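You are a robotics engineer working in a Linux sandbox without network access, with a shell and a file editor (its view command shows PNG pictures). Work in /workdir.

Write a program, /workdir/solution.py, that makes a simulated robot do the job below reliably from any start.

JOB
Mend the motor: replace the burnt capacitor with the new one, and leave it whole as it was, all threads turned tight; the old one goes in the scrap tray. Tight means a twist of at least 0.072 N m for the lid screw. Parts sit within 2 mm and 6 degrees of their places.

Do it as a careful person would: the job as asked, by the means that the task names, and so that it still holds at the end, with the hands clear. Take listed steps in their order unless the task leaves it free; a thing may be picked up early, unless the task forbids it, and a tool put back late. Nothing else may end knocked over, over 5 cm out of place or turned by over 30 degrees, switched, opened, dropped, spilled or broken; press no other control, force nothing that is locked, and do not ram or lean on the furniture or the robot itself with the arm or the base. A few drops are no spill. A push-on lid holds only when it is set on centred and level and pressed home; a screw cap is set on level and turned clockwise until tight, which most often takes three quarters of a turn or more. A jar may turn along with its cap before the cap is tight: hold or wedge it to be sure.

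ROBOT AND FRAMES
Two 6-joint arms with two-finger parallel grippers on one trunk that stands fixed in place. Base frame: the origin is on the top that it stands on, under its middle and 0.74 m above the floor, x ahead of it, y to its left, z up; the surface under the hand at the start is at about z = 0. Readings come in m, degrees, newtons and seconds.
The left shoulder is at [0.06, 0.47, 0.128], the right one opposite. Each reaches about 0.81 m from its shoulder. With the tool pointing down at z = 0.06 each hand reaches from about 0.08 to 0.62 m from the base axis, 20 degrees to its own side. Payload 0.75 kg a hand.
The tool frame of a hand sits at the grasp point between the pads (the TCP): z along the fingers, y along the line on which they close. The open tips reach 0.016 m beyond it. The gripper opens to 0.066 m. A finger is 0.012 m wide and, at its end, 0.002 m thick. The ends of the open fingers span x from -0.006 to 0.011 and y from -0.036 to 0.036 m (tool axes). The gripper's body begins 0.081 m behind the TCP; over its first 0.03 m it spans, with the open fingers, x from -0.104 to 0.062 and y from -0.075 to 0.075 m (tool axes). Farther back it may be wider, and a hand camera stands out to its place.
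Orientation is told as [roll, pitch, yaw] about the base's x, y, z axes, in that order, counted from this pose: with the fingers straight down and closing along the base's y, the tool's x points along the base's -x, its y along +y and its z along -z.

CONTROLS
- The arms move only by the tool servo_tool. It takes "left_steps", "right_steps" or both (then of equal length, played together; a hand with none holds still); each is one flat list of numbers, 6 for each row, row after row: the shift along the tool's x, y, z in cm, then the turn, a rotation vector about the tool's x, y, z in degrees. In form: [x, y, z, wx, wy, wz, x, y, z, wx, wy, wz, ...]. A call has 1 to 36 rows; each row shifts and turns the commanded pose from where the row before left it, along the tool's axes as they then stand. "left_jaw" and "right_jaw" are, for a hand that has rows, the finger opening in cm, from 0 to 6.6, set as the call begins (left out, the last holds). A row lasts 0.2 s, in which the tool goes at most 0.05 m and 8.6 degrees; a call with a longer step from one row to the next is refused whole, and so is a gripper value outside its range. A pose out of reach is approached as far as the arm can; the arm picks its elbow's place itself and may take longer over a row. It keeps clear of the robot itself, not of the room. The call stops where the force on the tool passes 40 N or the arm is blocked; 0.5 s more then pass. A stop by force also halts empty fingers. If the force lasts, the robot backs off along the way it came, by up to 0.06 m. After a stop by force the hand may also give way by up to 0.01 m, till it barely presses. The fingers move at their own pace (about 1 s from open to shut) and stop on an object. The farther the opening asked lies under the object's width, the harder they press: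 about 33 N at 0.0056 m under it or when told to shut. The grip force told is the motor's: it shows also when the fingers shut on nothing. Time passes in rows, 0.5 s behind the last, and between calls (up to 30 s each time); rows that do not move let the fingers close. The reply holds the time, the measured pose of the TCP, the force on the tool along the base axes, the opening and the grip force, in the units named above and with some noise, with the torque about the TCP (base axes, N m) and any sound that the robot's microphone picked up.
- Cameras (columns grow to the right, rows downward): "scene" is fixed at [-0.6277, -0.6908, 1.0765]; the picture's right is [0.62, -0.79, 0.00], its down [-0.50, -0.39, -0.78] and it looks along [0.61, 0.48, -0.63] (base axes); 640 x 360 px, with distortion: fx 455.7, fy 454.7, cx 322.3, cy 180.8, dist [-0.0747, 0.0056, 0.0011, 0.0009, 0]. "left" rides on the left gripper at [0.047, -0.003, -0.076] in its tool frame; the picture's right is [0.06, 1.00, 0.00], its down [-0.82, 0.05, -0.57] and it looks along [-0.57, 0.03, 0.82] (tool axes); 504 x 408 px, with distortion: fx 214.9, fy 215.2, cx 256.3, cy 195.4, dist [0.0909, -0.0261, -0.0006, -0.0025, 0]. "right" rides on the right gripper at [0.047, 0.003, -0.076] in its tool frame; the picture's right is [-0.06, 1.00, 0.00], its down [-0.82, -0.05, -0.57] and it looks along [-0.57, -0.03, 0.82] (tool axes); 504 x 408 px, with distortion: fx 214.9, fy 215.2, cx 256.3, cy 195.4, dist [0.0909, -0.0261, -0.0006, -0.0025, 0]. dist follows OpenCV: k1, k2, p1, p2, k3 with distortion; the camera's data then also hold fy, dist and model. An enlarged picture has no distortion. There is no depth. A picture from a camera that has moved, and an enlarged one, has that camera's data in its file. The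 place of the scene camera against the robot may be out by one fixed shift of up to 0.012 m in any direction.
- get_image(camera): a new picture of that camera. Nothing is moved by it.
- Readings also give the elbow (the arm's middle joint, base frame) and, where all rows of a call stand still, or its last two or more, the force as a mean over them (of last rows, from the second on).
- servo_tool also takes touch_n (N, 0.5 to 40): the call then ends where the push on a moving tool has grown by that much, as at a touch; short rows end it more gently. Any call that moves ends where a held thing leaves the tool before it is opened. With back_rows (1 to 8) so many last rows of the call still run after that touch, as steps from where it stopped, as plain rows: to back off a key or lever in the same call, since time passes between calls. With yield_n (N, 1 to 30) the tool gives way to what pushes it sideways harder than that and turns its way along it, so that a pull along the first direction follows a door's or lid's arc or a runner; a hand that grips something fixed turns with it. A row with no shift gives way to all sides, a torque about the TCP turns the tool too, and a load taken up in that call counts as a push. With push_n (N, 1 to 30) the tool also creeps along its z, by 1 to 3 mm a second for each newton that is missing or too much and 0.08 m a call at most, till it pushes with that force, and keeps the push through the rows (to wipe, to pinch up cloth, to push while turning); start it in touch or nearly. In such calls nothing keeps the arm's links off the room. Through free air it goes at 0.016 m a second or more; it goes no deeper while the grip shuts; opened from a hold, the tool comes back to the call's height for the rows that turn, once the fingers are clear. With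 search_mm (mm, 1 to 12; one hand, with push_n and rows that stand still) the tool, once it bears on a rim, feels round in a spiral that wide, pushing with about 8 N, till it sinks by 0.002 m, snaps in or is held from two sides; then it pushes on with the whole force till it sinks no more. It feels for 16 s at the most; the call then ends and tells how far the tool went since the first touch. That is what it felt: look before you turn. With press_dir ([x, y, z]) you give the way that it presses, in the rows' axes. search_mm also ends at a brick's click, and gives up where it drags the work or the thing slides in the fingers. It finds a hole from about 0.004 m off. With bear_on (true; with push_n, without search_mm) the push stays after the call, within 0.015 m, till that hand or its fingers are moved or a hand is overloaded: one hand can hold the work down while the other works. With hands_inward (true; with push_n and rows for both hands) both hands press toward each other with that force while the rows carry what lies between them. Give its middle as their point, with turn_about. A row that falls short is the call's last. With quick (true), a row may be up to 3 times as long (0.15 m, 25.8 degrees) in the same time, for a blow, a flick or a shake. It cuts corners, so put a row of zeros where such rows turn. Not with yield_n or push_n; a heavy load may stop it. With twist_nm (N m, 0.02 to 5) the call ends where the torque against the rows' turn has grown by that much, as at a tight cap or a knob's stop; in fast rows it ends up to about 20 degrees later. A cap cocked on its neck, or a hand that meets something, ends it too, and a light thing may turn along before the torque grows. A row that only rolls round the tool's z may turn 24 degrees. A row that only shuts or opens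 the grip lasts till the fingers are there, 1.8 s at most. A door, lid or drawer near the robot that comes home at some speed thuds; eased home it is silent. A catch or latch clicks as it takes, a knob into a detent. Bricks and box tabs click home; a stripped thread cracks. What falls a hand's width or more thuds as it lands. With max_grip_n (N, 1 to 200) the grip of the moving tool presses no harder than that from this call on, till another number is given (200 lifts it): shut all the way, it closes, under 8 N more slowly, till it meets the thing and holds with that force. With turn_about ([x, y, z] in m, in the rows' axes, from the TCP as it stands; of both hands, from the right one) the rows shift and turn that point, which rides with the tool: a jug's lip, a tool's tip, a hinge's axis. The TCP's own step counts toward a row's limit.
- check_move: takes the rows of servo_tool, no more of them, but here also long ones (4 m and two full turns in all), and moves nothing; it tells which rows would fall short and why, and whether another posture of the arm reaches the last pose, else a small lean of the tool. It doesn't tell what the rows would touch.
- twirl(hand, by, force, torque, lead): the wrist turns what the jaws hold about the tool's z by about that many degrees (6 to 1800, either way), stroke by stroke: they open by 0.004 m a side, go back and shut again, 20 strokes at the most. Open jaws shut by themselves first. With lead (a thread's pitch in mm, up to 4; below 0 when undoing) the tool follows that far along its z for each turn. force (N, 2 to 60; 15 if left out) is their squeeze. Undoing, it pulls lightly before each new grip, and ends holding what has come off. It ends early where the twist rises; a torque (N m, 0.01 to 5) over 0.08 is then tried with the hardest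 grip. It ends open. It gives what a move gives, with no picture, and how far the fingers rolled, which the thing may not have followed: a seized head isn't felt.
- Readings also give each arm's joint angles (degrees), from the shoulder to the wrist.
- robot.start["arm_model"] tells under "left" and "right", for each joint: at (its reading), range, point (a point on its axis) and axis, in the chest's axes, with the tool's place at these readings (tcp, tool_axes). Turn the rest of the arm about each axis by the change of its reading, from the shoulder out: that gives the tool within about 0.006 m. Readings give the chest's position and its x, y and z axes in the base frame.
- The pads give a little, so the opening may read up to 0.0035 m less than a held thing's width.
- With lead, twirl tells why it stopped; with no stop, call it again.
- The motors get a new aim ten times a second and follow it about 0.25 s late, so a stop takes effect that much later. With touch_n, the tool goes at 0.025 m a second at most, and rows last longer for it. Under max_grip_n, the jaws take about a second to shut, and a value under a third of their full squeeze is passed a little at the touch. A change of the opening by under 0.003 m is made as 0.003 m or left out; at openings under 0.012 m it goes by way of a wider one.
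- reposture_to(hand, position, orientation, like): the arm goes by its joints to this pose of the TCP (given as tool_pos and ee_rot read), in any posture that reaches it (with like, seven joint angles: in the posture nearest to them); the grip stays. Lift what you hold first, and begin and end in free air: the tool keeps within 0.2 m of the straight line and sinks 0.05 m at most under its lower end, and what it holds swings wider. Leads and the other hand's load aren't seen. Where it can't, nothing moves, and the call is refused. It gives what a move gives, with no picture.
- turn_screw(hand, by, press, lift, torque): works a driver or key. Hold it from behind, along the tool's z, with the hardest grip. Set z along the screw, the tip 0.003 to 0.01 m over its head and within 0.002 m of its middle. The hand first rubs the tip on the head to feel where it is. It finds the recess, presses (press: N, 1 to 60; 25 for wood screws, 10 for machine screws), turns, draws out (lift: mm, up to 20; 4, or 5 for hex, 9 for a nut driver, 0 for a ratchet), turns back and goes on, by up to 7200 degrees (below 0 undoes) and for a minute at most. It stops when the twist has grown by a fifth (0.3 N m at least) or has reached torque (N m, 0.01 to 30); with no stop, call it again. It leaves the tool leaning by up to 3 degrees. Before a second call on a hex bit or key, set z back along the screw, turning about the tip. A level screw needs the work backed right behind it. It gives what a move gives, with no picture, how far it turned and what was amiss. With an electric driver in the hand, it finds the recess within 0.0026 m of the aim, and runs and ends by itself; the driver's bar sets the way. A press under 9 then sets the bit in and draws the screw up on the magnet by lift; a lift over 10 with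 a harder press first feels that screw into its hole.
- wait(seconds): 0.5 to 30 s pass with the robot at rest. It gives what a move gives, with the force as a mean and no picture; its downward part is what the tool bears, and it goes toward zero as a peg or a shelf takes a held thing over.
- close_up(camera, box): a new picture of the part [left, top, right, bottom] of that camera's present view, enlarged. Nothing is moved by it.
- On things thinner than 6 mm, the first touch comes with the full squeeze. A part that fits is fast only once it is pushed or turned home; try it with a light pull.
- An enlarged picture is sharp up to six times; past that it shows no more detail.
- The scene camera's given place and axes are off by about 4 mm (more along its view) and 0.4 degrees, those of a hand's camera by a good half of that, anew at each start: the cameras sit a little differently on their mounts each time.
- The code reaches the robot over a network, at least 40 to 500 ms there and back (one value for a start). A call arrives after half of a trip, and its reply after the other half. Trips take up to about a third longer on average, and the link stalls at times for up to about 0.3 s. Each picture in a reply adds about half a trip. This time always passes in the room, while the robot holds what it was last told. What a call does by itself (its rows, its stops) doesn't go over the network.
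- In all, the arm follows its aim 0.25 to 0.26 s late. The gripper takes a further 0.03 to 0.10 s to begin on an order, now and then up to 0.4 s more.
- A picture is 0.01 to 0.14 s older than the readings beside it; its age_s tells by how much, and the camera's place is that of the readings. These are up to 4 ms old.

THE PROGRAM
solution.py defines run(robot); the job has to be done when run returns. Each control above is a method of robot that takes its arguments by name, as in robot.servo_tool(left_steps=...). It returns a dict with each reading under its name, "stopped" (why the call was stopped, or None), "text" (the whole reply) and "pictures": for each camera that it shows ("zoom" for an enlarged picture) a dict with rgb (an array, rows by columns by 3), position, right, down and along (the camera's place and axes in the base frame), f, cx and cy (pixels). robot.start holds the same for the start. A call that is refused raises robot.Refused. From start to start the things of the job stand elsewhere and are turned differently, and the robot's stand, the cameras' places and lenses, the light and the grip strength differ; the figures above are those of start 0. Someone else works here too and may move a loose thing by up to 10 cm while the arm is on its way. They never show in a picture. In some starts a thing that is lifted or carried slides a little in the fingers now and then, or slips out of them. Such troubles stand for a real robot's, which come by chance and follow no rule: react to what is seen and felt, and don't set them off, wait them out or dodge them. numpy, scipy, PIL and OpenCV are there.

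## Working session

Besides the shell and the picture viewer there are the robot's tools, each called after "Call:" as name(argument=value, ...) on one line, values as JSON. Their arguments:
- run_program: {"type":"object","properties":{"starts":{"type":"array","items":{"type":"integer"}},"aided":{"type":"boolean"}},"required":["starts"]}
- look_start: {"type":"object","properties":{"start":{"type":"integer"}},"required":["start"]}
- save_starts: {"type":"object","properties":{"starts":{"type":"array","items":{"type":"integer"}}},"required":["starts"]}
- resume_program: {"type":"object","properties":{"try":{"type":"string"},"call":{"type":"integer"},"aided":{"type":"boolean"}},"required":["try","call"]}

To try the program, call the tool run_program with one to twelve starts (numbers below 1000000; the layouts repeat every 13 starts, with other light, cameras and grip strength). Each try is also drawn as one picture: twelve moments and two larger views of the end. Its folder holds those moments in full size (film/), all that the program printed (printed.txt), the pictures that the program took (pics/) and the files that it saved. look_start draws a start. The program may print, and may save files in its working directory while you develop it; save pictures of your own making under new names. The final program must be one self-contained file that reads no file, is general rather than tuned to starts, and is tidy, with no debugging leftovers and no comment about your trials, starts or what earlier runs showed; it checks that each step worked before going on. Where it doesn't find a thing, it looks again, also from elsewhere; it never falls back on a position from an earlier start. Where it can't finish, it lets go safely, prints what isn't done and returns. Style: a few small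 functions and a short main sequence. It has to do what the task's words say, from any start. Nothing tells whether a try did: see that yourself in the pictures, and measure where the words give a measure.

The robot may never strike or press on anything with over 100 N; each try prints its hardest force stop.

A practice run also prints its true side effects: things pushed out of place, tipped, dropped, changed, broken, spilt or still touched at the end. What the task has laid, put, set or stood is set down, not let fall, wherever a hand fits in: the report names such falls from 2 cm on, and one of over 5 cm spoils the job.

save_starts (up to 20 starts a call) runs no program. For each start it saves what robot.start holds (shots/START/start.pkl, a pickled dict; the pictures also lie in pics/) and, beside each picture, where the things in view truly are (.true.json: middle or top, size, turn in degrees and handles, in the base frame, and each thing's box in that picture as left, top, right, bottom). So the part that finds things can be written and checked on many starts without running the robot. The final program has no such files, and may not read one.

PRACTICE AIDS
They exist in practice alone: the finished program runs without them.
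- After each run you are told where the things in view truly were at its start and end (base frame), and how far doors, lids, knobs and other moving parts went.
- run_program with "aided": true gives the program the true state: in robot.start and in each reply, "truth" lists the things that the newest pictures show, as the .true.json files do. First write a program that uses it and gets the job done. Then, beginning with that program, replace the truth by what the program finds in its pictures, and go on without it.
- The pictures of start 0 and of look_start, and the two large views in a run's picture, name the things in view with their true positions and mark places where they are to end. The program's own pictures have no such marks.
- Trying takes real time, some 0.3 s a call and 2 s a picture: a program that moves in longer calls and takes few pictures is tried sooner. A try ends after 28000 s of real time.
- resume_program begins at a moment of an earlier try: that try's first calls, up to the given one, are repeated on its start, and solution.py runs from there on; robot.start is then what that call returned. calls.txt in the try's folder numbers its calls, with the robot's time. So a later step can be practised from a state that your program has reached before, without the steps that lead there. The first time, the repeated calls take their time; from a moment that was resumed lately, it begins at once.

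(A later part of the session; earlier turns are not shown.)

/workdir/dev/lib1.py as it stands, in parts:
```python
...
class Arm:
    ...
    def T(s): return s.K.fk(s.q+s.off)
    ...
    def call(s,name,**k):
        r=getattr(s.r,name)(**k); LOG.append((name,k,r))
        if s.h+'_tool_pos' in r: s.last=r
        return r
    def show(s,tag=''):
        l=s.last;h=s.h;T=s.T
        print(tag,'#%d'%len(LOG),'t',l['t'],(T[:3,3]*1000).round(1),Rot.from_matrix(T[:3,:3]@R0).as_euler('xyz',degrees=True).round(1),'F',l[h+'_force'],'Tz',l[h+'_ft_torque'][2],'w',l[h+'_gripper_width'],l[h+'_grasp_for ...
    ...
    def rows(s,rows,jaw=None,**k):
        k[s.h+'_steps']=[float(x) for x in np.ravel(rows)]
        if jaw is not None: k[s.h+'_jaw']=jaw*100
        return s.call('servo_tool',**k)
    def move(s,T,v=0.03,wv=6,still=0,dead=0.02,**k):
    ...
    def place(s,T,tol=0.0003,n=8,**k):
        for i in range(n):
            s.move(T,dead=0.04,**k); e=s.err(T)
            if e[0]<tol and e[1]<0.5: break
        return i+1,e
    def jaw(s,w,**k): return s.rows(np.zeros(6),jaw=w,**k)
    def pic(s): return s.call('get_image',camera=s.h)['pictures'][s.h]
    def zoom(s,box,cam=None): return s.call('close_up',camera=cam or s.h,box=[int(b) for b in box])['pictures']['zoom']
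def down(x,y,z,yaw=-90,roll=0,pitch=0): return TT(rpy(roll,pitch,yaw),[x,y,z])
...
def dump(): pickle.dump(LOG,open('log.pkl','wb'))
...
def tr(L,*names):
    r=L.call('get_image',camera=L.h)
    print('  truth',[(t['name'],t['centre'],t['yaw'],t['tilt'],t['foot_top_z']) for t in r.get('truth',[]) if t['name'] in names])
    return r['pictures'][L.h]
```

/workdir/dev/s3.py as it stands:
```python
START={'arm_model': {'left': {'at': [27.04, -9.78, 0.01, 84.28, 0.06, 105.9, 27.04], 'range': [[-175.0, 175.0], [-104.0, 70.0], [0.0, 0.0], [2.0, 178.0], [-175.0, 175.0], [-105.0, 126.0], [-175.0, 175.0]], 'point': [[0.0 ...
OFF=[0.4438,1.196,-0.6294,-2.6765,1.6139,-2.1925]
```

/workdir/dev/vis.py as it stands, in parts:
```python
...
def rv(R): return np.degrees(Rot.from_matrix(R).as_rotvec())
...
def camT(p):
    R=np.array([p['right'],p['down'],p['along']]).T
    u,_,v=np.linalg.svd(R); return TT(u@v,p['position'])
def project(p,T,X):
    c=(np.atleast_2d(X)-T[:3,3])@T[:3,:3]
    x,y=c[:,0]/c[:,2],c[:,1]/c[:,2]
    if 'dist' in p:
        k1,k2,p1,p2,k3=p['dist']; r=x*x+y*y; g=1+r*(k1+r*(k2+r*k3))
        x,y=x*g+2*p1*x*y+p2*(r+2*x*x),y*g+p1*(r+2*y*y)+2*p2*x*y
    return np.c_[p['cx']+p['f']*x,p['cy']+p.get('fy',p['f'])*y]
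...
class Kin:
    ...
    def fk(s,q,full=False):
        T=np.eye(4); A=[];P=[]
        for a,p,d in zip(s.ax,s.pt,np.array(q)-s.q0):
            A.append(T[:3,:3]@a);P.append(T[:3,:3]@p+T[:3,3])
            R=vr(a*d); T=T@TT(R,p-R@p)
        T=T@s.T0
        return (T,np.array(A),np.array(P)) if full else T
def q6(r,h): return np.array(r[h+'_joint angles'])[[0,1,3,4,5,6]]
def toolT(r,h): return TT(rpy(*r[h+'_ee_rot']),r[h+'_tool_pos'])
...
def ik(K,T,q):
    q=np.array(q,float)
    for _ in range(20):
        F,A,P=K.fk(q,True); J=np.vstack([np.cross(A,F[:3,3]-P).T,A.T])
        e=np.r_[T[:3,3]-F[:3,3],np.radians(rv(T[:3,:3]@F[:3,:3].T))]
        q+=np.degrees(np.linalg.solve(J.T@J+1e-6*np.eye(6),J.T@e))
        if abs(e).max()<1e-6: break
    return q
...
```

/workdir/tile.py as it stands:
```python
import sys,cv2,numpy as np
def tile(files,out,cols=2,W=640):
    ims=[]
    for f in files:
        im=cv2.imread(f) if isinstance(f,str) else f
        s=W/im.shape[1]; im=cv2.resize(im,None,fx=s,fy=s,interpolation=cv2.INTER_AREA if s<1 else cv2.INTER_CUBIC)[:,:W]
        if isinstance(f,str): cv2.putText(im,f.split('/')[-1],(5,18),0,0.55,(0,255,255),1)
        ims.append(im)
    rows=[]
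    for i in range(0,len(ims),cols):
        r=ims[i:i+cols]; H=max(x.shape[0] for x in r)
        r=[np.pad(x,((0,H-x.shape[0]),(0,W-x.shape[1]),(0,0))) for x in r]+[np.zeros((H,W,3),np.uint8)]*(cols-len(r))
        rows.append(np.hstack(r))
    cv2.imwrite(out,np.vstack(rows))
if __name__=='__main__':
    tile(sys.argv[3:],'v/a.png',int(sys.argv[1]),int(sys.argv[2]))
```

View /workdir/v/a.png

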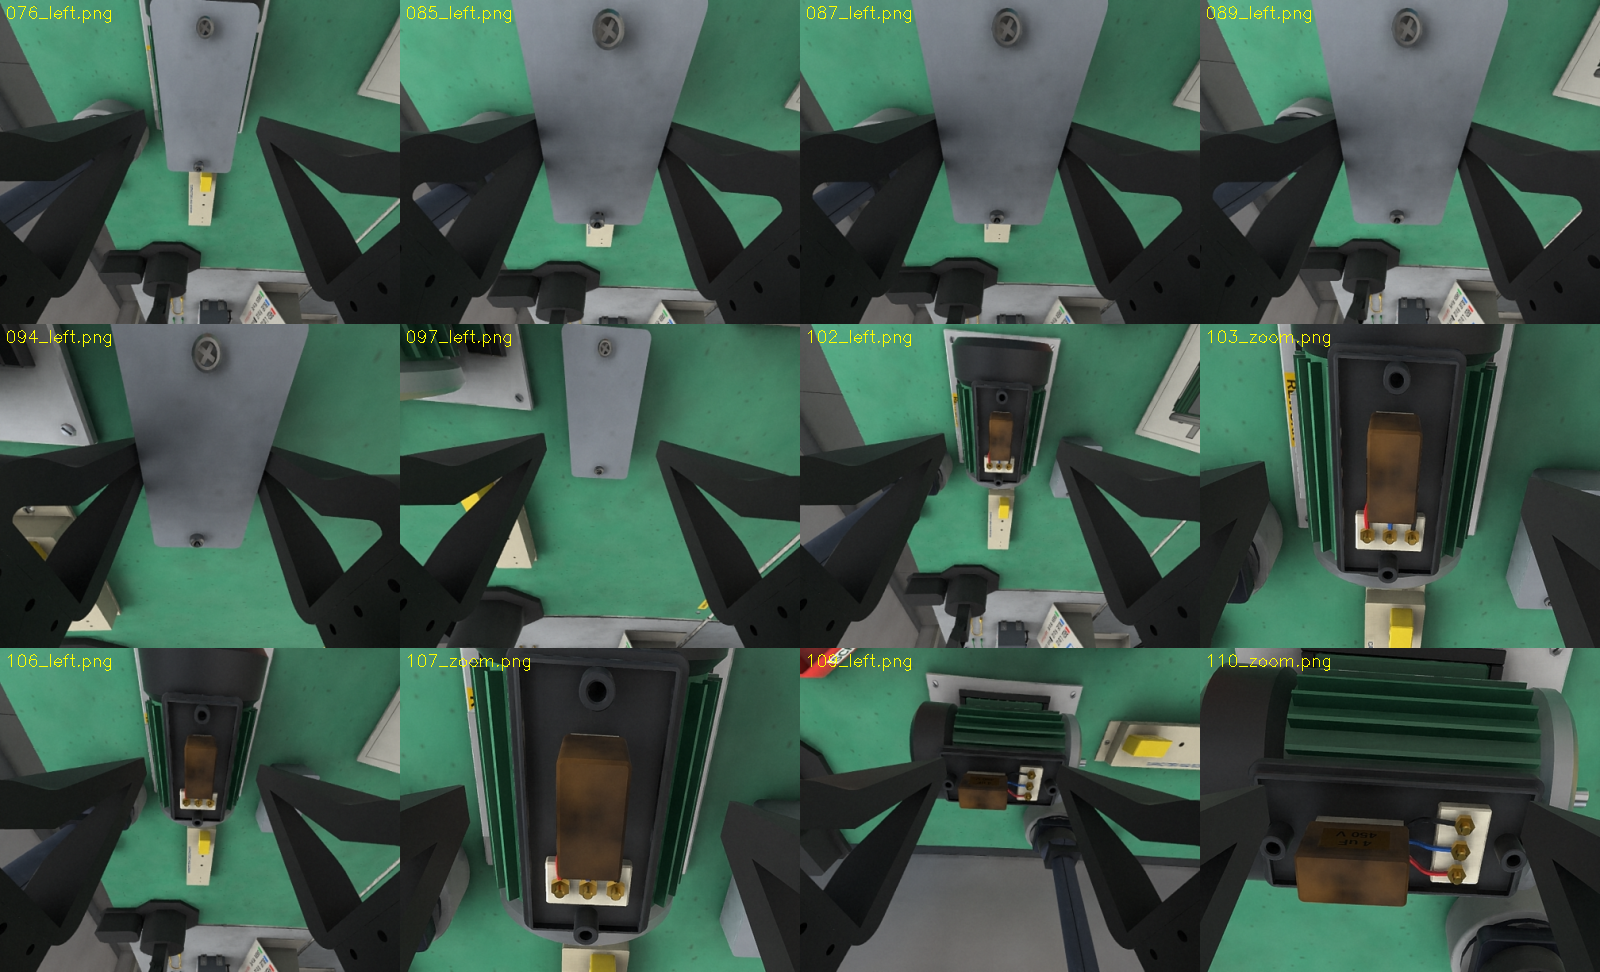

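```bash
cd /workdir && tail -1 runs/015_start3/calls.txt; cat > dev/e.py <<'E'
def run(robot):
  try:
    L=Arm(robot,'left',START); L.off=np.array(OFF); y0=0.1
    N=('terminal box lid','lid screw')
    L.call('wait',seconds=0.5); L.show()
    L.move(down(0.28,0.03,0.2),jaw=0.066)
    L.place(down(0.28,0.03,0.065),tol=0.001,n=2,v=0.015); tr(L,*N)
    L.place(down(0.28,0.03,0.028),tol=0.001,n=2,v=0.005); L.show()
    L.jaw(0.0); L.show('grip'); tr(L,*N)
    L.move(down(0.28,0.03,0.215),v=0.02); tr(L,*N)
    L.move(down(0.14,y0+0.02,0.205),v=0.02,still=2); L.show(); tr(L,*N)
    L.place(down(0.14,y0+0.02,0.16),v=0.005,n=3); L.show(); tr(L,*N)
    L.call('wait',seconds=0.5); L.show()
  finally: dump()
E
cat dev/vis.py dev/lib1.py dev/s3.py dev/e.py > solution.py
```

```text
218 414.2 s close_up
```

Call:
resume_program(try="015_start3", call=218, aided=true)

```text
start 3: the program ran to its end; ended at 435 s after 18 calls; force stops 0; side effects: cr lid is still touched; picture: runs/016_start3/film.png
truly, at the start (base frame, m): terminal box lid middle [0.14, 0.1, 0.142], turned -90.0 degrees; new capacitor middle [0.156, -0.083, 0.034], turned -90.0 degrees; scrap top [0.273, 0.29, 0.004], turned -59.0 degrees; leaflet middle [0.469, 0.287, 0.133], turned -89.0 degrees; scrap tray middle [0.273, 0.29, 0.015], turned -59.0 degrees; returned motor middle [0.14, 0.092, 0.072], turned -90.0 degrees
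truly, at the end (base frame, m): terminal box lid middle [0.142, 0.1, 0.148], turned -90.0 degrees; new capacitor middle [0.14, 0.115, 0.14], turned -90.0 degrees; lid screw middle [0.142, 0.146, 0.155], turned 59.0 degrees; lid screw middle [0.141, 0.054, 0.155], turned -127.0 degrees; returned motor middle [0.14, 0.092, 0.072], turned -90.0 degrees; scrap tray middle [0.273, 0.29, 0.015], turned -59.0 degrees; stubby screwdriver middle [-0.044, -0.109, 0.017], turned 71.0 degrees; leaflet middle [0.469, 0.287, 0.133], turned -89.0 degrees
 #1 t 415.3 [140.3 114.2 202.7] [ -0.   -0.6 -89.9] F [0.0, -1.1, -2.7] Tz 0.02 w 0.0338 0.1 
  truth [('terminal box lid', [0.281, 0.01, 0.02], -90.0, 0, [0.0, 0.04]), ('lid screw', [0.28, 0.055, 0.027], 60.0, 0, [0.01, 0.044]), ('lid screw', [0.28, -0.036, 0.027], -126.0, 0, [0.01, 0.044])]
 #7 t 423.2 [279.9  30.1  28.2] [  0.2  -0.  -90. ] F [0.2, -0.6, 1.9] Tz -0.03 w 0.0658 0.0 
grip #8 t 424.7 [279.9  30.   27.5] [  0.2  -0.  -90. ] F [1.9, -2.1, 10.3] Tz -0.07 w 0.055 33.3 
  truth [('terminal box lid', [0.282, 0.009, 0.02], -90.0, 0, [0.0, 0.04]), ('lid screw', [0.282, 0.055, 0.027], 60.0, 0, [0.01, 0.044]), ('lid screw', [0.281, -0.037, 0.027], -127.0, 0, [0.01, 0.044])]
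  truth [('terminal box lid', [0.28, 0.011, 0.207], -90.0, 0, [0.186, 0.227]), ('lid screw', [0.28, 0.057, 0.213], 60.0, 0, [0.196, 0.231]), ('lid screw', [0.279, -0.035, 0.214], -127.0, 0, [0.197, 0.231])]
 #12 t 430.2 [140.9 120.  204.5] [  0.5  -0.  -90.3] F [1.3, -5.5, 1.6] Tz 0.0 w 0.055 33.3 
  truth [('terminal box lid', [0.142, 0.101, 0.194], -90.0, 0, [0.174, 0.214]), ('lid screw', [0.142, 0.146, 0.201], 59.0, 0, [0.184, 0.218]), ('lid screw', [0.141, 0.055, 0.201], -127.0, 0, [0.184, 0.218])]
 #16 t 434.2 [140.7 119.2 158.3] [  0.2   0.  -90.1] F [1.8, -5.3, 0.3] Tz 0.01 w 0.055 32.9 
  truth [('terminal box lid', [0.142, 0.1, 0.148], -90.0, 0, [0.128, 0.168]), ('lid screw', [0.142, 0.146, 0.155], 59.0, 0, [0.138, 0.172]), ('lid screw', [0.141, 0.054, 0.155], -127.0, 0, [0.138, 0.172])]
 #18 t 435.3 [140.6 119.4 158.2] [  0.2   0.  -90.1] F [1.8, -4.8, 0.1] Tz -0.01 w 0.055 33.2
```

```bash
cd /workdir && tail -1 runs/016_start3/calls.txt; cat > dev/e.py <<'E'
def run(robot):
  try:
    L=Arm(robot,'left',START); L.off=np.array(OFF); y0=0.1
    N=('terminal box lid','lid screw')
    L.call('wait',seconds=0.5); L.show()
    L.rows(np.zeros((3,6)),push_n=10,search_mm=4); L.show('search'); tr(L,*N)
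    L.call('wait',seconds=0.5); L.show()
    L.jaw(0.066); L.show(); tr(L,*N)
    L.move(down(0.14,y0+0.03,0.2),v=0.01); L.show(); tr(L,*N)
  finally: dump()
E
cat dev/vis.py dev/lib1.py dev/s3.py dev/e.py > solution.py
```

```text
236 435.3 s wait
```

Call:
resume_program(try="016_start3", call=236, aided=true)

```text
start 3: the program ran to its end; ended at 448 s after 8 calls; force stops 1, the hardest at 46 N; side effects: none; picture: runs/017_start3/film.png
truly, at the start (base frame, m): terminal box lid middle [0.14, 0.1, 0.142], turned -90.0 degrees; new capacitor middle [0.156, -0.083, 0.034], turned -90.0 degrees; scrap top [0.273, 0.29, 0.004], turned -59.0 degrees; leaflet middle [0.469, 0.287, 0.133], turned -89.0 degrees; scrap tray middle [0.273, 0.29, 0.015], turned -59.0 degrees; returned motor middle [0.14, 0.092, 0.072], turned -90.0 degrees
truly, at the end (base frame, m): terminal box lid middle [0.14, 0.1, 0.142], turned -90.0 degrees; lid screw middle [0.148, 0.148, 0.149], turned 113.0 degrees; lid screw middle [0.14, 0.054, 0.152], turned -136.0 degrees; returned motor middle [0.14, 0.092, 0.072], turned -90.0 degrees; scrap tray middle [0.273, 0.29, 0.015], turned -59.0 degrees; stubby screwdriver middle [-0.044, -0.109, 0.017], turned 71.0 degrees; leaflet middle [0.469, 0.287, 0.133], turned -89.0 degrees
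 #1 t 436.4 [140.4 119.8 158.3] [  0.2   0.  -90.1] F [1.2, -5.5, 0.3] Tz -0.01 w 0.055 33.2 
search #2 t 443.8 [138.5 120.3 149.8] [  0.3  -2.9 -90. ] F [1.4, -0.9, 3.1] Tz -0.07 w 0.055 32.9 the left tool went since the first touch: [-0.0012, 0.0002, -0.007] | stopped in row 3 (left hand): it sank and bears again, or is held from two sides; the commanded pose is now the measured one
  truth [('terminal box lid', [0.14, 0.101, 0.142], -90.0, 0, [0.122, 0.162]), ('lid screw', [0.144, 0.149, 0.149], 120.0, 5, [0.132, 0.167]), ('lid screw', [0.14, 0.054, 0.152], -136.0, 0, [0.135, 0.169])]
 #4 t 444.6 [138.  120.7 150.5] [  0.1  -2.9 -90.3] F [0.3, 0.6, -0.9] Tz -0.02 w 0.055 32.0 stops so far: 1, the hardest at 46 N | stopped (left hand): the force on the tool passed its limit at 46 N (the readings are from after the stop); the commanded pose is now the measured one
 #5 t 445.5 [138.2 120.7 150.5] [ -0.1  -2.9 -90.1] F [0.8, 0.4, 0.2] Tz 0.0 w 0.066 0.1 stops so far: 1, the hardest at 46 N
  truth [('terminal box lid', [0.14, 0.1, 0.142], -90.0, 0, [0.122, 0.162]), ('lid screw', [0.148, 0.148, 0.149], 113.0, 1, [0.131, 0.166]), ('lid screw', [0.14, 0.054, 0.152], -136.0, 0, [0.135, 0.169])]
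 #7 t 447.4 [140.4 129.4 196.1] [  0.2   0.2 -89.9] F [0.4, -0.5, -2.9] Tz 0.0 w 0.066 0.1 stops so far: 1, the hardest at 46 N
  truth [('terminal box lid', [0.14, 0.1, 0.142], -90.0, 0, [0.122, 0.162]), ('lid screw', [0.148, 0.148, 0.149], 113.0, 1, [0.131, 0.166]), ('lid screw', [0.14, 0.054, 0.152], -136.0, 0, [0.135, 0.169])]
```

```bash
cd /workdir && python3 tile.py 3 504 $(ls runs/016_start3/pics/*.png | tail -3) $(ls runs/017_start3/pics/*.png | tail -3)
```

```text
(no output)
```

View /workdir/v/a.png

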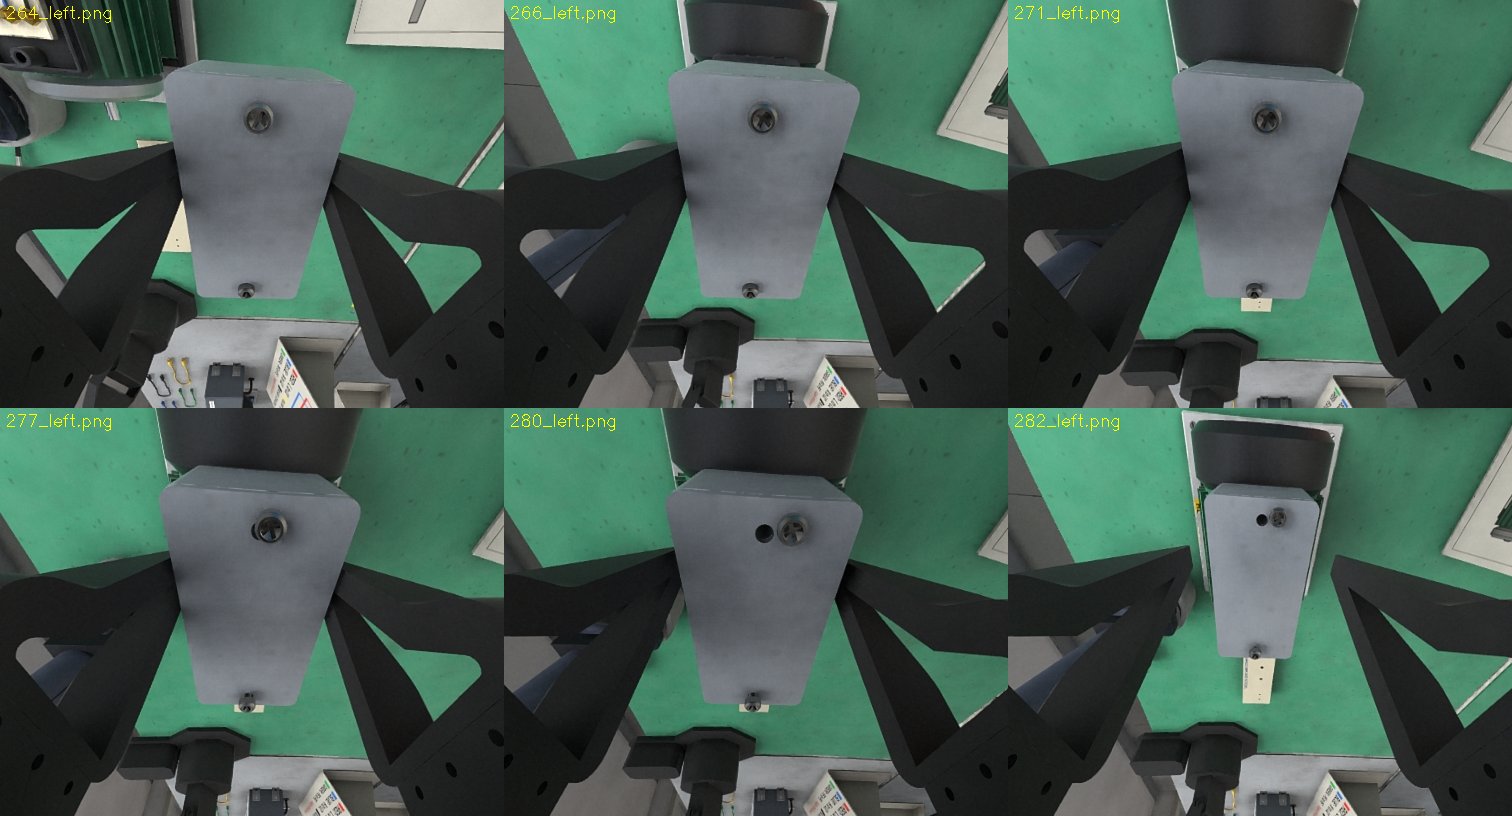

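```bash
cd /workdir && cat > dev/e.py <<'E'
def run(robot):
  try:
    L=Arm(robot,'left',START); L.off=np.array(OFF); y0=0.1
    N=('terminal box lid','lid screw')
    L.call('wait',seconds=0.5); L.show()
    L.move(down(0.1405,y0+0.02,0.2),v=0.005)
    L.move(down(0.2,y0-0.06,0.25),v=0.015)
    R=Arm(robot,'right',START); R.last=L.last
    R.move(down(0.35,-0.3,0.25,60,0,-30));R.move(down(0.27,-0.11,0.12,120,0,-65),still=2); R.show()
    p=R.pic(); u=project(p,camT(p),[0.2,0.0,0.225])[0]; print(u); R.zoom([max(u[0]-70,0),max(u[1]-60,0),u[0]+70,max(u[1]-60,0)+115])
    R.move(down(0.25,-0.09,0.10,110,0,-95),still=2); R.show()
    p=R.pic(); u=project(p,camT(p),[0.2,0.0,0.225])[0]; print(u); R.zoom([max(u[0]-70,0),max(u[1]-60,0),u[0]+70,max(u[1]-60,0)+115])
  finally: dump()
E
cat dev/vis.py dev/lib1.py dev/s3.py dev/e.py > solution.py
```

```text
(no output)
```

Call:
resume_program(try="016_start3", call=236, aided=true)

```text
start 3: the program ran to its end; ended at 448 s after 10 calls; force stops 0; side effects: cr lid is still touched; picture: runs/018_start3/film.png
truly, at the start (base frame, m): terminal box lid middle [0.14, 0.1, 0.142], turned -90.0 degrees; new capacitor middle [0.156, -0.083, 0.034], turned -90.0 degrees; scrap top [0.273, 0.29, 0.004], turned -59.0 degrees; leaflet middle [0.469, 0.287, 0.133], turned -89.0 degrees; scrap tray middle [0.273, 0.29, 0.015], turned -59.0 degrees; returned motor middle [0.14, 0.092, 0.072], turned -90.0 degrees
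truly, at the end (base frame, m): terminal box lid middle [0.199, 0.02, 0.242], turned -90.0 degrees; new capacitor middle [0.14, 0.115, 0.14], turned -90.0 degrees; lid screw middle [0.199, 0.065, 0.249], turned 59.0 degrees; lid screw middle [0.198, -0.026, 0.249], turned -127.0 degrees; burnt capacitor middle [0.285, 0.285, 0.014], turned -60.0 degrees; scrap top [0.273, 0.29, 0.004], turned -59.0 degrees; returned motor middle [0.14, 0.092, 0.072], turned -90.0 degrees; stubby screwdriver middle [-0.044, -0.109, 0.017], turned 71.0 degrees; scrap tray middle [0.273, 0.29, 0.015], turned -59.0 degrees; leaflet middle [0.469, 0.287, 0.133], turned -89.0 degrees
 #1 t 436.4 [140.4 119.8 158.3] [  0.2   0.  -90.1] F [1.2, -5.5, 0.3] Tz -0.01 w 0.055 33.2 
 #5 t 445.0 [ 271.5 -109.4  118.5] [ -0.2 -64.5 120.1] F [-3.3, -2.2, 0.0] Tz -0.06 w 0.066 0.0 
[270.7672 267.6019]
 #8 t 447.4 [251.8 -89.6 100.8] [-177.7  -85.   -72.5] F [1.3, 0.5, 1.4] Tz -0.01 w 0.066 0.0 
[277.3621 216.7431]
```

```bash
cd /workdir && python3 tile.py 2 700 $(ls runs/018_start3/pics/*.png | tail -4)
```

```text
(no output)
```

View /workdir/v/a.png

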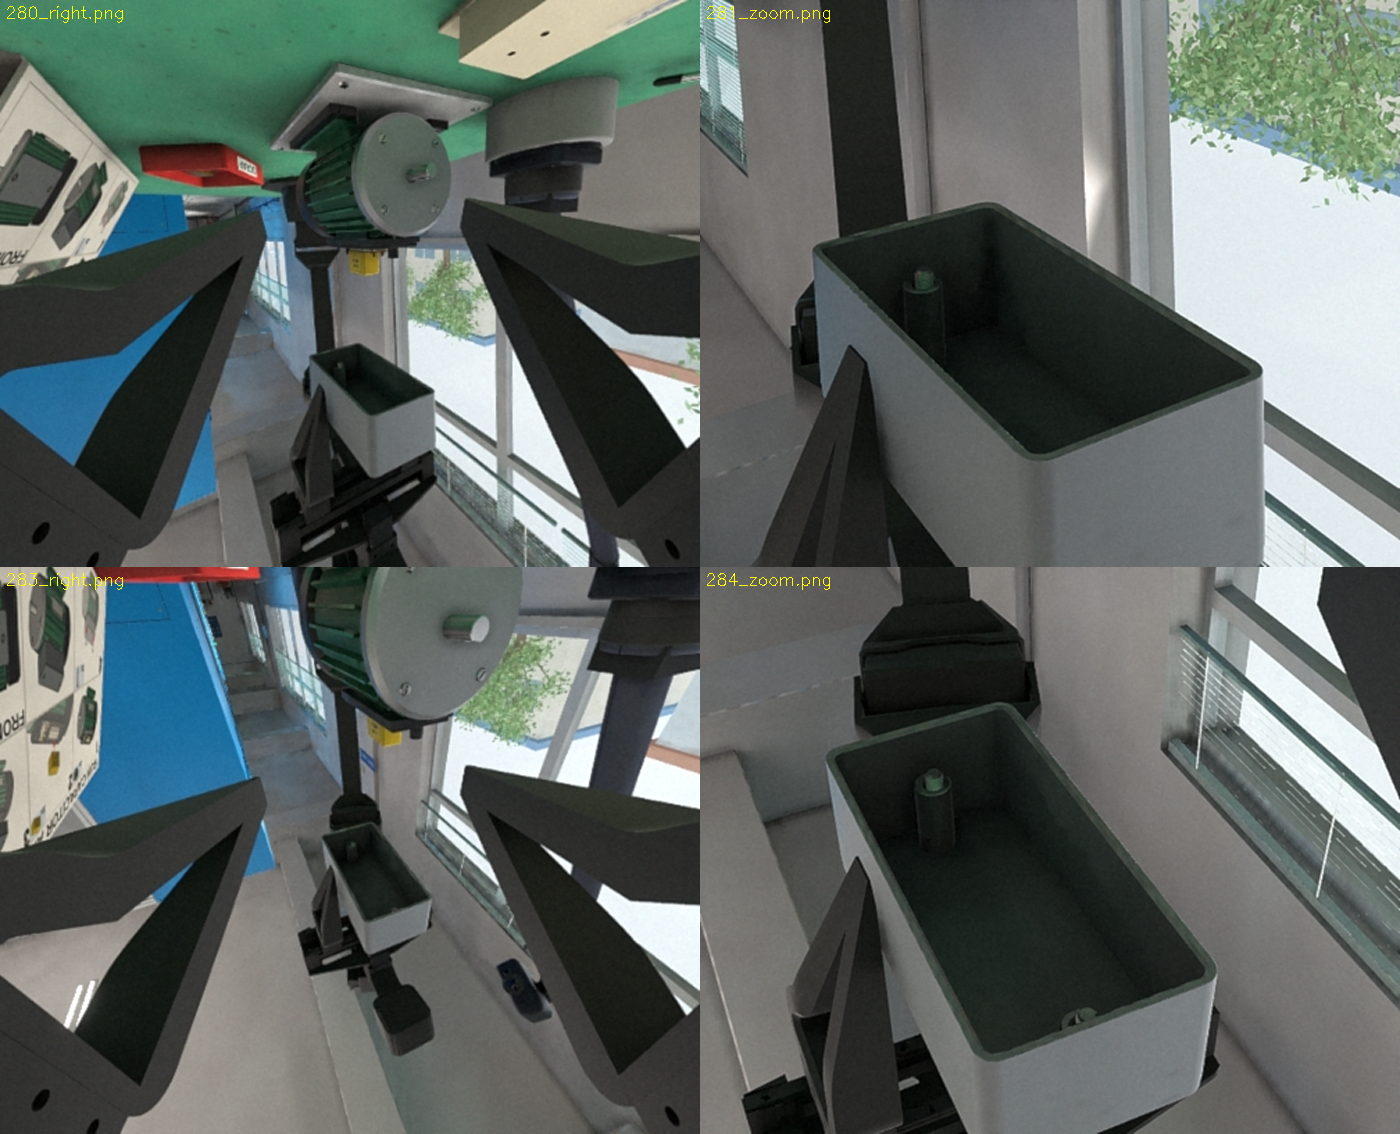

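```bash
cd /workdir && cat > dev/e.py <<'E'
def run(robot):
  try:
    L=Arm(robot,'left',START); L.off=np.array(OFF); y0=0.1
    N=('terminal box lid','lid screw')
    L.call('wait',seconds=0.5); L.show()
    L.move(down(0.139,y0+0.0195,0.165),v=0.002)
    L.place(down(0.1385,y0+0.0195,0.159),v=0.002,n=4); L.show(); tr(L,*N)
    for z in (0.157,0.155,0.153,0.151,0.149):
        L.move(down(0.1385,y0+0.0195,z),v=0.001,still=1); L.show(); tr(L,*N)
    L.jaw(0.066); L.show(); tr(L,*N)
    L.move(down(0.14,y0+0.03,0.2),v=0.01); L.show(); tr(L,*N)
  finally: dump()
E
cat dev/vis.py dev/lib1.py dev/s3.py dev/e.py > solution.py
```

```text
(no output)
```

Call:
resume_program(try="016_start3", call=236, aided=true)

```text
start 3: the program ran to its end; ended at 453 s after 21 calls; force stops 0; side effects: none; picture: runs/019_start3/film.png
truly, at the start (base frame, m): terminal box lid middle [0.14, 0.1, 0.142], turned -90.0 degrees; new capacitor middle [0.156, -0.083, 0.034], turned -90.0 degrees; scrap top [0.273, 0.29, 0.004], turned -59.0 degrees; leaflet middle [0.469, 0.287, 0.133], turned -89.0 degrees; scrap tray middle [0.273, 0.29, 0.015], turned -59.0 degrees; returned motor middle [0.14, 0.092, 0.072], turned -90.0 degrees
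truly, at the end (base frame, m): terminal box lid middle [0.14, 0.1, 0.142], turned -90.0 degrees; lid screw middle [0.14, 0.146, 0.152], turned 54.0 degrees; lid screw middle [0.134, 0.059, 0.15], turned -121.0 degrees; returned motor middle [0.14, 0.092, 0.072], turned -90.0 degrees; scrap tray middle [0.273, 0.29, 0.015], turned -59.0 degrees; stubby screwdriver middle [-0.044, -0.109, 0.017], turned 71.0 degrees; leaflet middle [0.469, 0.287, 0.133], turned -89.0 degrees
 #1 t 436.4 [140.4 119.8 158.3] [  0.2   0.  -90.1] F [1.2, -5.5, 0.3] Tz -0.01 w 0.055 33.2 
 #6 t 442.0 [138.8 118.7 157.9] [ -0.    0.  -90.3] F [1.1, -5.3, 0.2] Tz 0.0 w 0.055 33.0 
  truth [('terminal box lid', [0.14, 0.1, 0.148], -90.0, 0, [0.127, 0.168]), ('lid screw', [0.141, 0.145, 0.155], 54.0, 0, [0.138, 0.172]), ('lid screw', [0.137, 0.057, 0.155], -113.0, 5, [0.138, 0.173])]
 #8 t 443.2 [138.7 119.3 157.6] [ -0.   -0.  -89.9] F [1.0, -4.5, 0.1] Tz -0.03 w 0.055 32.9 
  truth [('terminal box lid', [0.14, 0.1, 0.147], -90.0, 0, [0.127, 0.168]), ('lid screw', [0.14, 0.146, 0.154], 54.0, 0, [0.137, 0.171]), ('lid screw', [0.139, 0.055, 0.155], -109.0, 0, [0.138, 0.172])]
 #10 t 444.7 [138.1 120.1 155.2] [ -0.   -0.  -89.9] F [0.0, 0.0, 0.6] Tz 0.0 w 0.055 32.6 
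  truth [('terminal box lid', [0.14, 0.101, 0.145], -90.0, 1, [0.124, 0.167]), ('lid screw', [0.14, 0.146, 0.152], 54.0, 0, [0.135, 0.169]), ('lid screw', [0.137, 0.058, 0.154], -79.0, 1, [0.137, 0.171])]
 #12 t 446.1 [138.5 119.7 154.1] [ -0.1  -0.1 -90.1] F [-0.8, -0.3, 1.2] Tz -0.03 w 0.055 33.6 
  truth [('terminal box lid', [0.14, 0.101, 0.144], -90.0, 1, [0.123, 0.166]), ('lid screw', [0.14, 0.146, 0.152], 54.0, 0, [0.135, 0.169]), ('lid screw', [0.137, 0.056, 0.153], -77.0, 3, [0.136, 0.17])]
 #14 t 447.8 [138.4 119.5 152.7] [  0.2  -0.3 -90.1] F [-2.1, 3.8, 14.0] Tz -0.03 w 0.055 33.3 
  truth [('terminal box lid', [0.14, 0.101, 0.144], -90.0, 2, [0.122, 0.165]), ('lid screw', [0.14, 0.146, 0.152], 54.0, 0, [0.135, 0.169]), ('lid screw', [0.136, 0.056, 0.153], -111.0, 2, [0.136, 0.17])]
 #16 t 449.5 [138.3 118.9 151.3] [  0.2  -0.3 -90. ] F [-2.4, 5.1, 10.2] Tz -0.13 w 0.055 33.3 
  truth [('terminal box lid', [0.14, 0.1, 0.142], -90.0, 0, [0.122, 0.162]), ('lid screw', [0.14, 0.146, 0.152], 54.0, 0, [0.135, 0.169]), ('lid screw', [0.134, 0.058, 0.15], -121.0, 3, [0.133, 0.167])]
 #18 t 450.6 [138.8 118.6 147.3] [  0.2  -0.1 -89.8] F [-0.7, 0.7, 1.4] Tz 0.02 w 0.0659 0.0 
  truth [('terminal box lid', [0.14, 0.1, 0.142], -90.0, 0, [0.122, 0.162]), ('lid screw', [0.14, 0.146, 0.152], 54.0, 0, [0.135, 0.169]), ('lid screw', [0.134, 0.059, 0.15], -121.0, 3, [0.133, 0.167])]
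 #20 t 452.4 [140.1 130.7 198.3] [ -0.3   0.3 -89.9] F [0.1, -1.3, -2.7] Tz 0.0 w 0.0659 0.1 
  truth [('terminal box lid', [0.14, 0.1, 0.142], -90.0, 0, [0.122, 0.162]), ('lid screw', [0.14, 0.146, 0.152], 54.0, 0, [0.135, 0.169]), ('lid screw', [0.134, 0.059, 0.15], -121.0, 3, [0.133, 0.167])]
```

```bash
cd /workdir && cat > t.py <<'E'
import sys; sys.path.insert(0,'dev')
from vis import *
exec(open('dev/s3.py').read())
K=Kin(START,'left')
for n,k,r in pickle.load(open(sys.argv[1]+'/log.pkl','rb')):
    if 'left_tool_pos' in r:
        q=ik(K,toolT(r,'left'),q6(r,'left')); T=K.fk(q+OFF)
        print(n,r['t'],(T[:3,3]*1000).round(1),r['left_force'],np.reshape(k.get('left_steps',[0]*6),(-1,6)).sum(0).round(2),[(t['centre'],t['yaw'],t['tilt']) for t in r.get('truth',[]) if t['name']=='lid screw'])
E
python3 t.py runs/019_start3 | head -8; python3 tile.py 3 504 $(ls runs/019_start3/pics/*.png | tail -8 | sed -n '1p;3p;8p')
```

```text
wait 436.4 [140.4 119.8 158.3] [1.2, -5.5, 0.3] [0 0 0 0 0 0] [([0.142, 0.146, 0.155], 59.0, 0), ([0.141, 0.055, 0.155], -127.0, 0)]
servo_tool 437.7 [138.1 121.4 169.1] [0.2, -1.1, -3.5] [-0.12 -0.3  -1.42  0.16 -1.06 -0.04] [([0.139, 0.148, 0.166], 59.0, 0), ([0.138, 0.056, 0.166], -127.0, 0)]
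servo_tool 439.5 [138.4 118.6 161.8] [-0.7, 0.0, 1.6] [-0.    0.22  2.5   0.6   2.32 -0.9 ] [([0.14, 0.145, 0.158], 60.0, 1), ([0.139, 0.053, 0.159], -127.0, 1)]
servo_tool 440.5 [138.5 120.1 158.5] [-0.4, 1.0, 0.1] [ 0.25 -0.    0.27  0.16  1.03  0.22] [([0.14, 0.147, 0.155], 60.0, 0), ([0.139, 0.055, 0.155], -127.0, 0)]
servo_tool 441.2 [138.6 119.2 157.9] [-1.1, 4.4, -3.2] [-0.4   0.03 -0.41 -0.14 -0.71  0.12] [([0.14, 0.146, 0.155], 54.0, 0), ([0.137, 0.057, 0.155], -121.0, 2)]
servo_tool 442.0 [138.8 118.7 157.9] [1.1, -5.3, 0.2] [ 0.29 -0.1  -0.87 -0.66 -1.64  0.38] [([0.141, 0.145, 0.155], 54.0, 0), ([0.137, 0.057, 0.155], -115.0, 4)]
servo_tool 443.2 [138.7 119.3 157.6] [1.0, -4.5, 0.1] [ 0.08 -0.02  0.09 -0.04 -0.01 -0.49] [([0.14, 0.146, 0.154], 54.0, 0), ([0.139, 0.055, 0.155], -109.0, 0)]
servo_tool 444.7 [138.1 120.1 155.2] [0.0, 0.0, 0.6] [-0.    0.05  1.4   0.28  1.77  0.14] [([0.14, 0.146, 0.152], 54.0, 0), ([0.137, 0.058, 0.154], -81.0, 1)]
```

View /workdir/v/a.png

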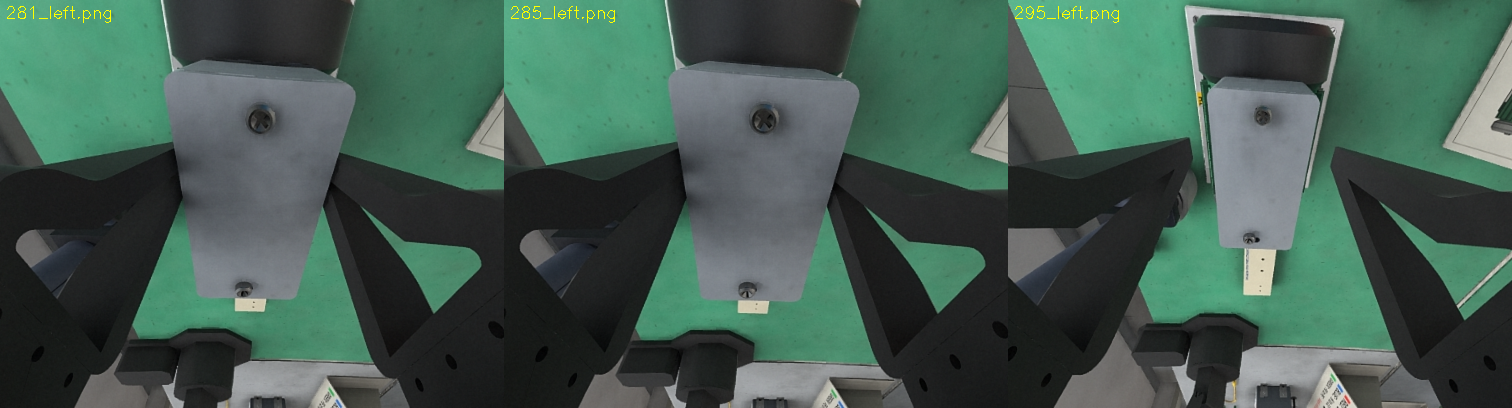

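```bash
cd /workdir && cat > dev/e.py <<'E'
def run(robot):
  try:
    L=Arm(robot,'left',START); L.off=np.array(OFF); y0=0.1
    L.call('wait',seconds=0.5); L.show()
    L.rows([[0,0,-0.5,0,0,0]]*10); 
    L.rows(np.zeros((1,6)),push_n=1); L.show()
    c=L.q.copy(); out=[]
    P=np.array([0.12,1.0,0.45,0.2,0.3,0.1])
    def cmd(cn,n=1):
        nonlocal c
        D=np.linalg.inv(L.K.fk(c))@L.K.fk(cn); c=cn
        L.rows([np.r_[D[:3,3]*100,rv(D[:3,:3])]]+[np.zeros(6)]*(n-1)); out.append(np.r_[L.last['t'],c,L.q,L.F,L.last['left_ft_torque']])
    cmd(c,5)
    for f in (0,0.5,-0.5,0.8,-0.8,1.0,-1.0,1.2,-1.2,1.5,-1.5,2,-2,0):
        for i in range(4): cmd(L.q+f*P,2)
    np.save('out.npy',out)
  finally: dump()
E
cat dev/vis.py dev/lib1.py dev/s3.py dev/e.py > solution.py
```

```text
(no output)
```

Call:
resume_program(try="016_start3", call=236, aided=true)

```text
start 3: the program ran to its end; ended at 495 s after 60 calls; force stops 0; side effects: cr lid is still touched; picture: runs/020_start3/film.png
truly, at the start (base frame, m): terminal box lid middle [0.14, 0.1, 0.142], turned -90.0 degrees; new capacitor middle [0.156, -0.083, 0.034], turned -90.0 degrees; scrap top [0.273, 0.29, 0.004], turned -59.0 degrees; leaflet middle [0.469, 0.287, 0.133], turned -89.0 degrees; scrap tray middle [0.273, 0.29, 0.015], turned -59.0 degrees; returned motor middle [0.14, 0.092, 0.072], turned -90.0 degrees
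truly, at the end (base frame, m): terminal box lid middle [0.148, 0.227, 0.423], turned -95.0 degrees; new capacitor middle [0.14, 0.115, 0.14], turned -90.0 degrees; lid screw middle [0.15, 0.268, 0.399], turned 50.0 degrees; lid screw middle [0.144, 0.196, 0.456], turned -130.0 degrees; burnt capacitor middle [0.285, 0.285, 0.014], turned -60.0 degrees; scrap top [0.273, 0.29, 0.004], turned -59.0 degrees; returned motor middle [0.14, 0.092, 0.072], turned -90.0 degrees; scrap tray middle [0.273, 0.29, 0.015], turned -59.0 degrees
 #1 t 436.4 [140.4 119.8 158.3] [  0.2   0.  -90.1] F [1.2, -5.5, 0.3] Tz -0.01 w 0.055 33.2 
 #3 t 439.7 [141.2 123.  205.6] [  0.2   0.3 -90. ] F [-0.5, -1.8, -2.1] Tz 0.01 w 0.055 33.2
```

```bash
cd /workdir && python3 -c "
import numpy as np,pickle
np.set_printoptions(precision=3,suppress=True,linewidth=170)
o=np.load('runs/020_start3/out.npy')
l=pickle.load(open('runs/020_start3/log.pkl','rb')); print([x for x in l[2][2]['text'].split('\n') if not x.startswith(('left_','right_'))])
for a,b in zip(o[:-1],o[1:]): print(round(b[0]-a[0],2),(b[1:7]-a[7:13]).round(2),b[7:13]-a[7:13],b[13:16])
"
```

```text
['t: 439.7', "left joints allow a turn about the tool's z of: [160.0, -180.0]", 'chest position: [0.0001, -0.0001, 0.128]', 'chest axes: [[1.0, 0.0, 0.0], [0.0, 1.0, 0.0], [0.0, 0.0, 1.0]]']
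1.0 [0. 0. 0. 0. 0. 0.] [-0.05  -0.092  0.111  0.021 -0.115 -0.056] [-0.4 -2.2 -3.6]
0.9 [0. 0. 0. 0. 0. 0.] [-0.016  0.001 -0.058  0.     0.058 -0.013] [ 0.4 -2.1 -2.4]
1.0 [0. 0. 0. 0. 0. 0.] [ 0.008  0.033 -0.096 -0.001  0.063  0.01 ] [-0.1 -2.1 -2.5]
1.0 [0. 0. 0. 0. 0. 0.] [-0.008 -0.04  -0.01   0.     0.051 -0.006] [-0.5 -1.1 -2.8]
0.9 [0.06 0.5  0.22 0.1  0.15 0.05] [ 0.013 -0.101  0.099 -0.     0.001  0.013] [ 0.3 -1.6 -1. ]
1.0 [0.06 0.5  0.22 0.1  0.15 0.05] [-0.004 -0.019  0.004  0.     0.016 -0.003] [ 1.5 -2.  -0.8]
0.9 [0.06 0.5  0.22 0.1  0.15 0.05] [-0.004 -0.018  0.021  0.    -0.003 -0.004] [ 1.2 -2.1 -0.9]
1.0 [0.06 0.5  0.22 0.1  0.15 0.05] [-0.004 -0.019  0.004  0.     0.016 -0.003] [ 0.9 -2.8 -0.2]
0.9 [-0.06 -0.5  -0.22 -0.1  -0.15 -0.05] [-0.066 -0.559 -0.098  0.015  0.051 -0.06 ] [ 0.8 -1.9 -1.8]
1.0 [-0.06 -0.5  -0.22 -0.1  -0.15 -0.05] [-0.225 -0.486 -0.145  0.026  0.032 -0.219] [ 0.3 -2.6 -3.1]
1.0 [-0.06 -0.5  -0.22 -0.1  -0.15 -0.05] [-0.153 -0.663 -0.092 -0.054  0.036 -0.136] [ 0.1 -2.2 -0.9]
0.9 [-0.06 -0.5  -0.22 -0.1  -0.15 -0.05] [-0.131 -0.707 -0.057 -0.032 -0.055 -0.116] [ 0.4 -2.3 -0.9]
1.0 [0.1  0.8  0.36 0.16 0.24 0.08] [-0.036 -0.005 -0.029  0.042  0.35  -0.031] [-0.6  0.1 -2.4]
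0.9 [0.1  0.8  0.36 0.16 0.24 0.08] [-0.004 -0.019  0.002  0.     0.017 -0.003] [ 0.7 -1.9 -0.4]
1.0 [0.1  0.8  0.36 0.16 0.24 0.08] [ 0.012 -0.023  0.026 -0.001 -0.003  0.012] [-0.2 -2.3 -0.4]
0.9 [0.1  0.8  0.36 0.16 0.24 0.08] [-0.004 -0.018  0.021  0.    -0.002 -0.004] [ 0.3 -3.3 -0.4]
1.0 [-0.1  -0.8  -0.36 -0.16 -0.24 -0.08] [-0.287 -0.766 -0.212  0.025 -0.03  -0.27 ] [ 0.2 -1.5 -2.9]
0.9 [-0.1  -0.8  -0.36 -0.16 -0.24 -0.08] [-0.334 -0.731 -0.344  0.052  0.073 -0.41 ] [ 0.5 -2.2 -1.7]
1.0 [-0.1  -0.8  -0.36 -0.16 -0.24 -0.08] [-0.309 -0.606 -0.344  0.05  -0.057 -0.286] [ 0.8  0.6 -3.3]
1.0 [-0.1  -0.8  -0.36 -0.16 -0.24 -0.08] [-0.336 -0.687 -0.281  0.057  0.065 -0.405] [-0.9 -0.8 -2.8]
0.9 [0.12 1.   0.45 0.2  0.3  0.1 ] [ 0.004 -0.069  0.084  0.022 -0.113 -0.   ] [ 1.1 -2.3  0.7]
1.0 [0.12 1.   0.45 0.2  0.3  0.1 ] [ 0.004  0.025  0.001 -0.023  0.071  0.006] [ 0.9 -3.6  1.8]
0.9 [0.12 1.   0.45 0.2  0.3  0.1 ] [ 0.016  0.001  0.046 -0.024  0.05   0.018] [ 0.8 -3.1  2.7]
1.0 [0.12 1.   0.45 0.2  0.3  0.1 ] [-0.005 -0.02   0.06   0.001 -0.039 -0.007] [ 2.  -3.   1.1]
0.9 [-0.12 -1.   -0.45 -0.2  -0.3  -0.1 ] [-0.321 -0.905 -0.505 -0.055  0.067 -0.26 ] [ 0.1 -1.6 -1.9]
1.0 [-0.12 -1.   -0.45 -0.2  -0.3  -0.1 ] [-0.069 -0.806 -0.482 -0.191  0.013 -0.095] [ 0.2 -0.9 -3.8]
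0.9 [-0.12 -1.   -0.45 -0.2  -0.3  -0.1 ] [-0.2   -1.029 -0.289 -0.08   0.065 -0.127] [-0.4 -1.  -3. ]
1.0 [-0.12 -1.   -0.45 -0.2  -0.3  -0.1 ] [-0.112 -0.944 -0.326 -0.122 -0.2   -0.126] [-0.5  0.7 -3.5]
1.0 [0.14 1.2  0.54 0.24 0.36 0.12] [ 0.028 -0.023  0.006  0.338  0.303 -0.005] [ 1.3 -2.2  2.1]
0.9 [0.14 1.2  0.54 0.24 0.36 0.12] [-0.025 -0.028  0.092  0.034  0.15   0.065] [-0.1 -0.5  0.2]
1.0 [0.14 1.2  0.54 0.24 0.36 0.12] [-0.027  0.027  0.021  0.425  0.361 -0.065] [ 0.7 -1.6  0.1]
0.9 [0.14 1.2  0.54 0.24 0.36 0.12] [0.021 0.022 0.083 0.318 0.175 0.089] [-0.1 -2.5 -0.4]
1.0 [-0.14 -1.2  -0.54 -0.24 -0.36 -0.12] [-0.159 -1.341 -0.208 -0.161 -0.135 -0.154] [ 0.1 -1.1 -3.3]
1.0 [-0.14 -1.2  -0.54 -0.24 -0.36 -0.12] [-0.093 -1.315 -0.199 -0.163 -0.071 -0.175] [ 0.4 -0.9 -2.4]
0.9 [-0.14 -1.2  -0.54 -0.24 -0.36 -0.12] [-0.219 -1.404 -0.203 -0.059 -0.066 -0.378] [ 0.4 -0.9 -3.3]
1.0 [-0.14 -1.2  -0.54 -0.24 -0.36 -0.12] [-0.204 -1.37  -0.38  -0.112 -0.047 -0.328] [ 0.9 -1.7 -2.3]
0.9 [0.18 1.5  0.67 0.3  0.45 0.15] [ 0.06  -0.025  0.357  0.239  0.146  0.102] [ 1.1 -2.2  2.1]
1.0 [0.18 1.5  0.67 0.3  0.45 0.15] [-0.062 -0.029  0.148  0.432  0.298 -0.106] [ 0.5 -1.   1.5]
0.9 [0.18 1.5  0.67 0.3  0.45 0.15] [-0.011  0.011  0.234  0.354  0.158  0.133] [ 0.2 -2.   1.7]
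1.0 [0.18 1.5  0.67 0.3  0.45 0.15] [-0.059  0.018  0.269  0.406  0.228 -0.107] [ 0.2 -0.9  1.7]
1.0 [-0.18 -1.5  -0.67 -0.3  -0.45 -0.15] [-0.312 -1.82  -0.17   0.058 -0.277 -0.411] [ 0.2 -1.4 -3.2]
1.0 [-0.18 -1.5  -0.67 -0.3  -0.45 -0.15] [-0.364 -1.911 -0.097 -0.063 -0.508 -0.313] [ 0.  -1.5 -2.3]
0.9 [-0.18 -1.5  -0.67 -0.3  -0.45 -0.15] [-0.458 -1.958 -0.155  0.04  -0.19  -0.544] [-0.9 -0.9 -2.2]
1.0 [-0.18 -1.5  -0.67 -0.3  -0.45 -0.15] [-0.507 -2.115 -0.071  0.049 -0.452 -0.601] [-0.5 -1.9 -1.8]
1.0 [0.24 2.   0.9  0.4  0.6  0.2 ] [-0.053 -0.087  0.591  0.252  0.201  0.032] [ 0.7 -0.2  0.7]
0.9 [0.24 2.   0.9  0.4  0.6  0.2 ] [-0.172  0.011  0.751  0.719  0.485 -0.239] [-1.   0.6 -0.5]
1.0 [0.24 2.   0.9  0.4  0.6  0.2 ] [-0.029  0.02   0.47   0.531  0.393 -0.228] [-1.3 -0.5  0.7]
1.0 [0.24 2.   0.9  0.4  0.6  0.2 ] [-0.095  0.016  0.525  0.59   0.574 -0.295] [-0.4  0.5 -0.2]
0.9 [-0.24 -2.   -0.9  -0.4  -0.6  -0.2 ] [-0.867 -2.609 -0.313  0.08  -0.445 -0.642] [ 0.5 -0.9 -2.1]
1.0 [-0.24 -2.   -0.9  -0.4  -0.6  -0.2 ] [-1.31  -2.703 -0.265  0.393 -0.354 -0.927] [-0.4 -0.7 -3. ]
1.0 [-0.24 -2.   -0.9  -0.4  -0.6  -0.2 ] [-1.445 -2.575 -0.519  0.679 -0.22  -1.314] [ 0.  -0.8 -2.7]
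0.9 [-0.24 -2.   -0.9  -0.4  -0.6  -0.2 ] [-2.059 -2.844 -0.346  1.048 -0.422 -1.579] [-0.3 -0.7 -3.2]
1.0 [0. 0. 0. 0. 0. 0.] [-1.386 -0.873 -0.04   1.142  0.037 -0.904] [ 0.3 -2.   2. ]
1.0 [0. 0. 0. 0. 0. 0.] [-1.746 -0.895  0.01   1.437 -0.    -1.16 ] [ 0.4 -1.9  2.2]
0.9 [0. 0. 0. 0. 0. 0.] [-2.701 -0.766 -0.02   2.175  0.158 -1.915] [-0.1 -1.7  0.3]
1.0 [0. 0. 0. 0. 0. 0.] [-2.956 -0.773 -0.06   2.372  0.238 -1.946] [ 1.6 -1.8  1. ]
```

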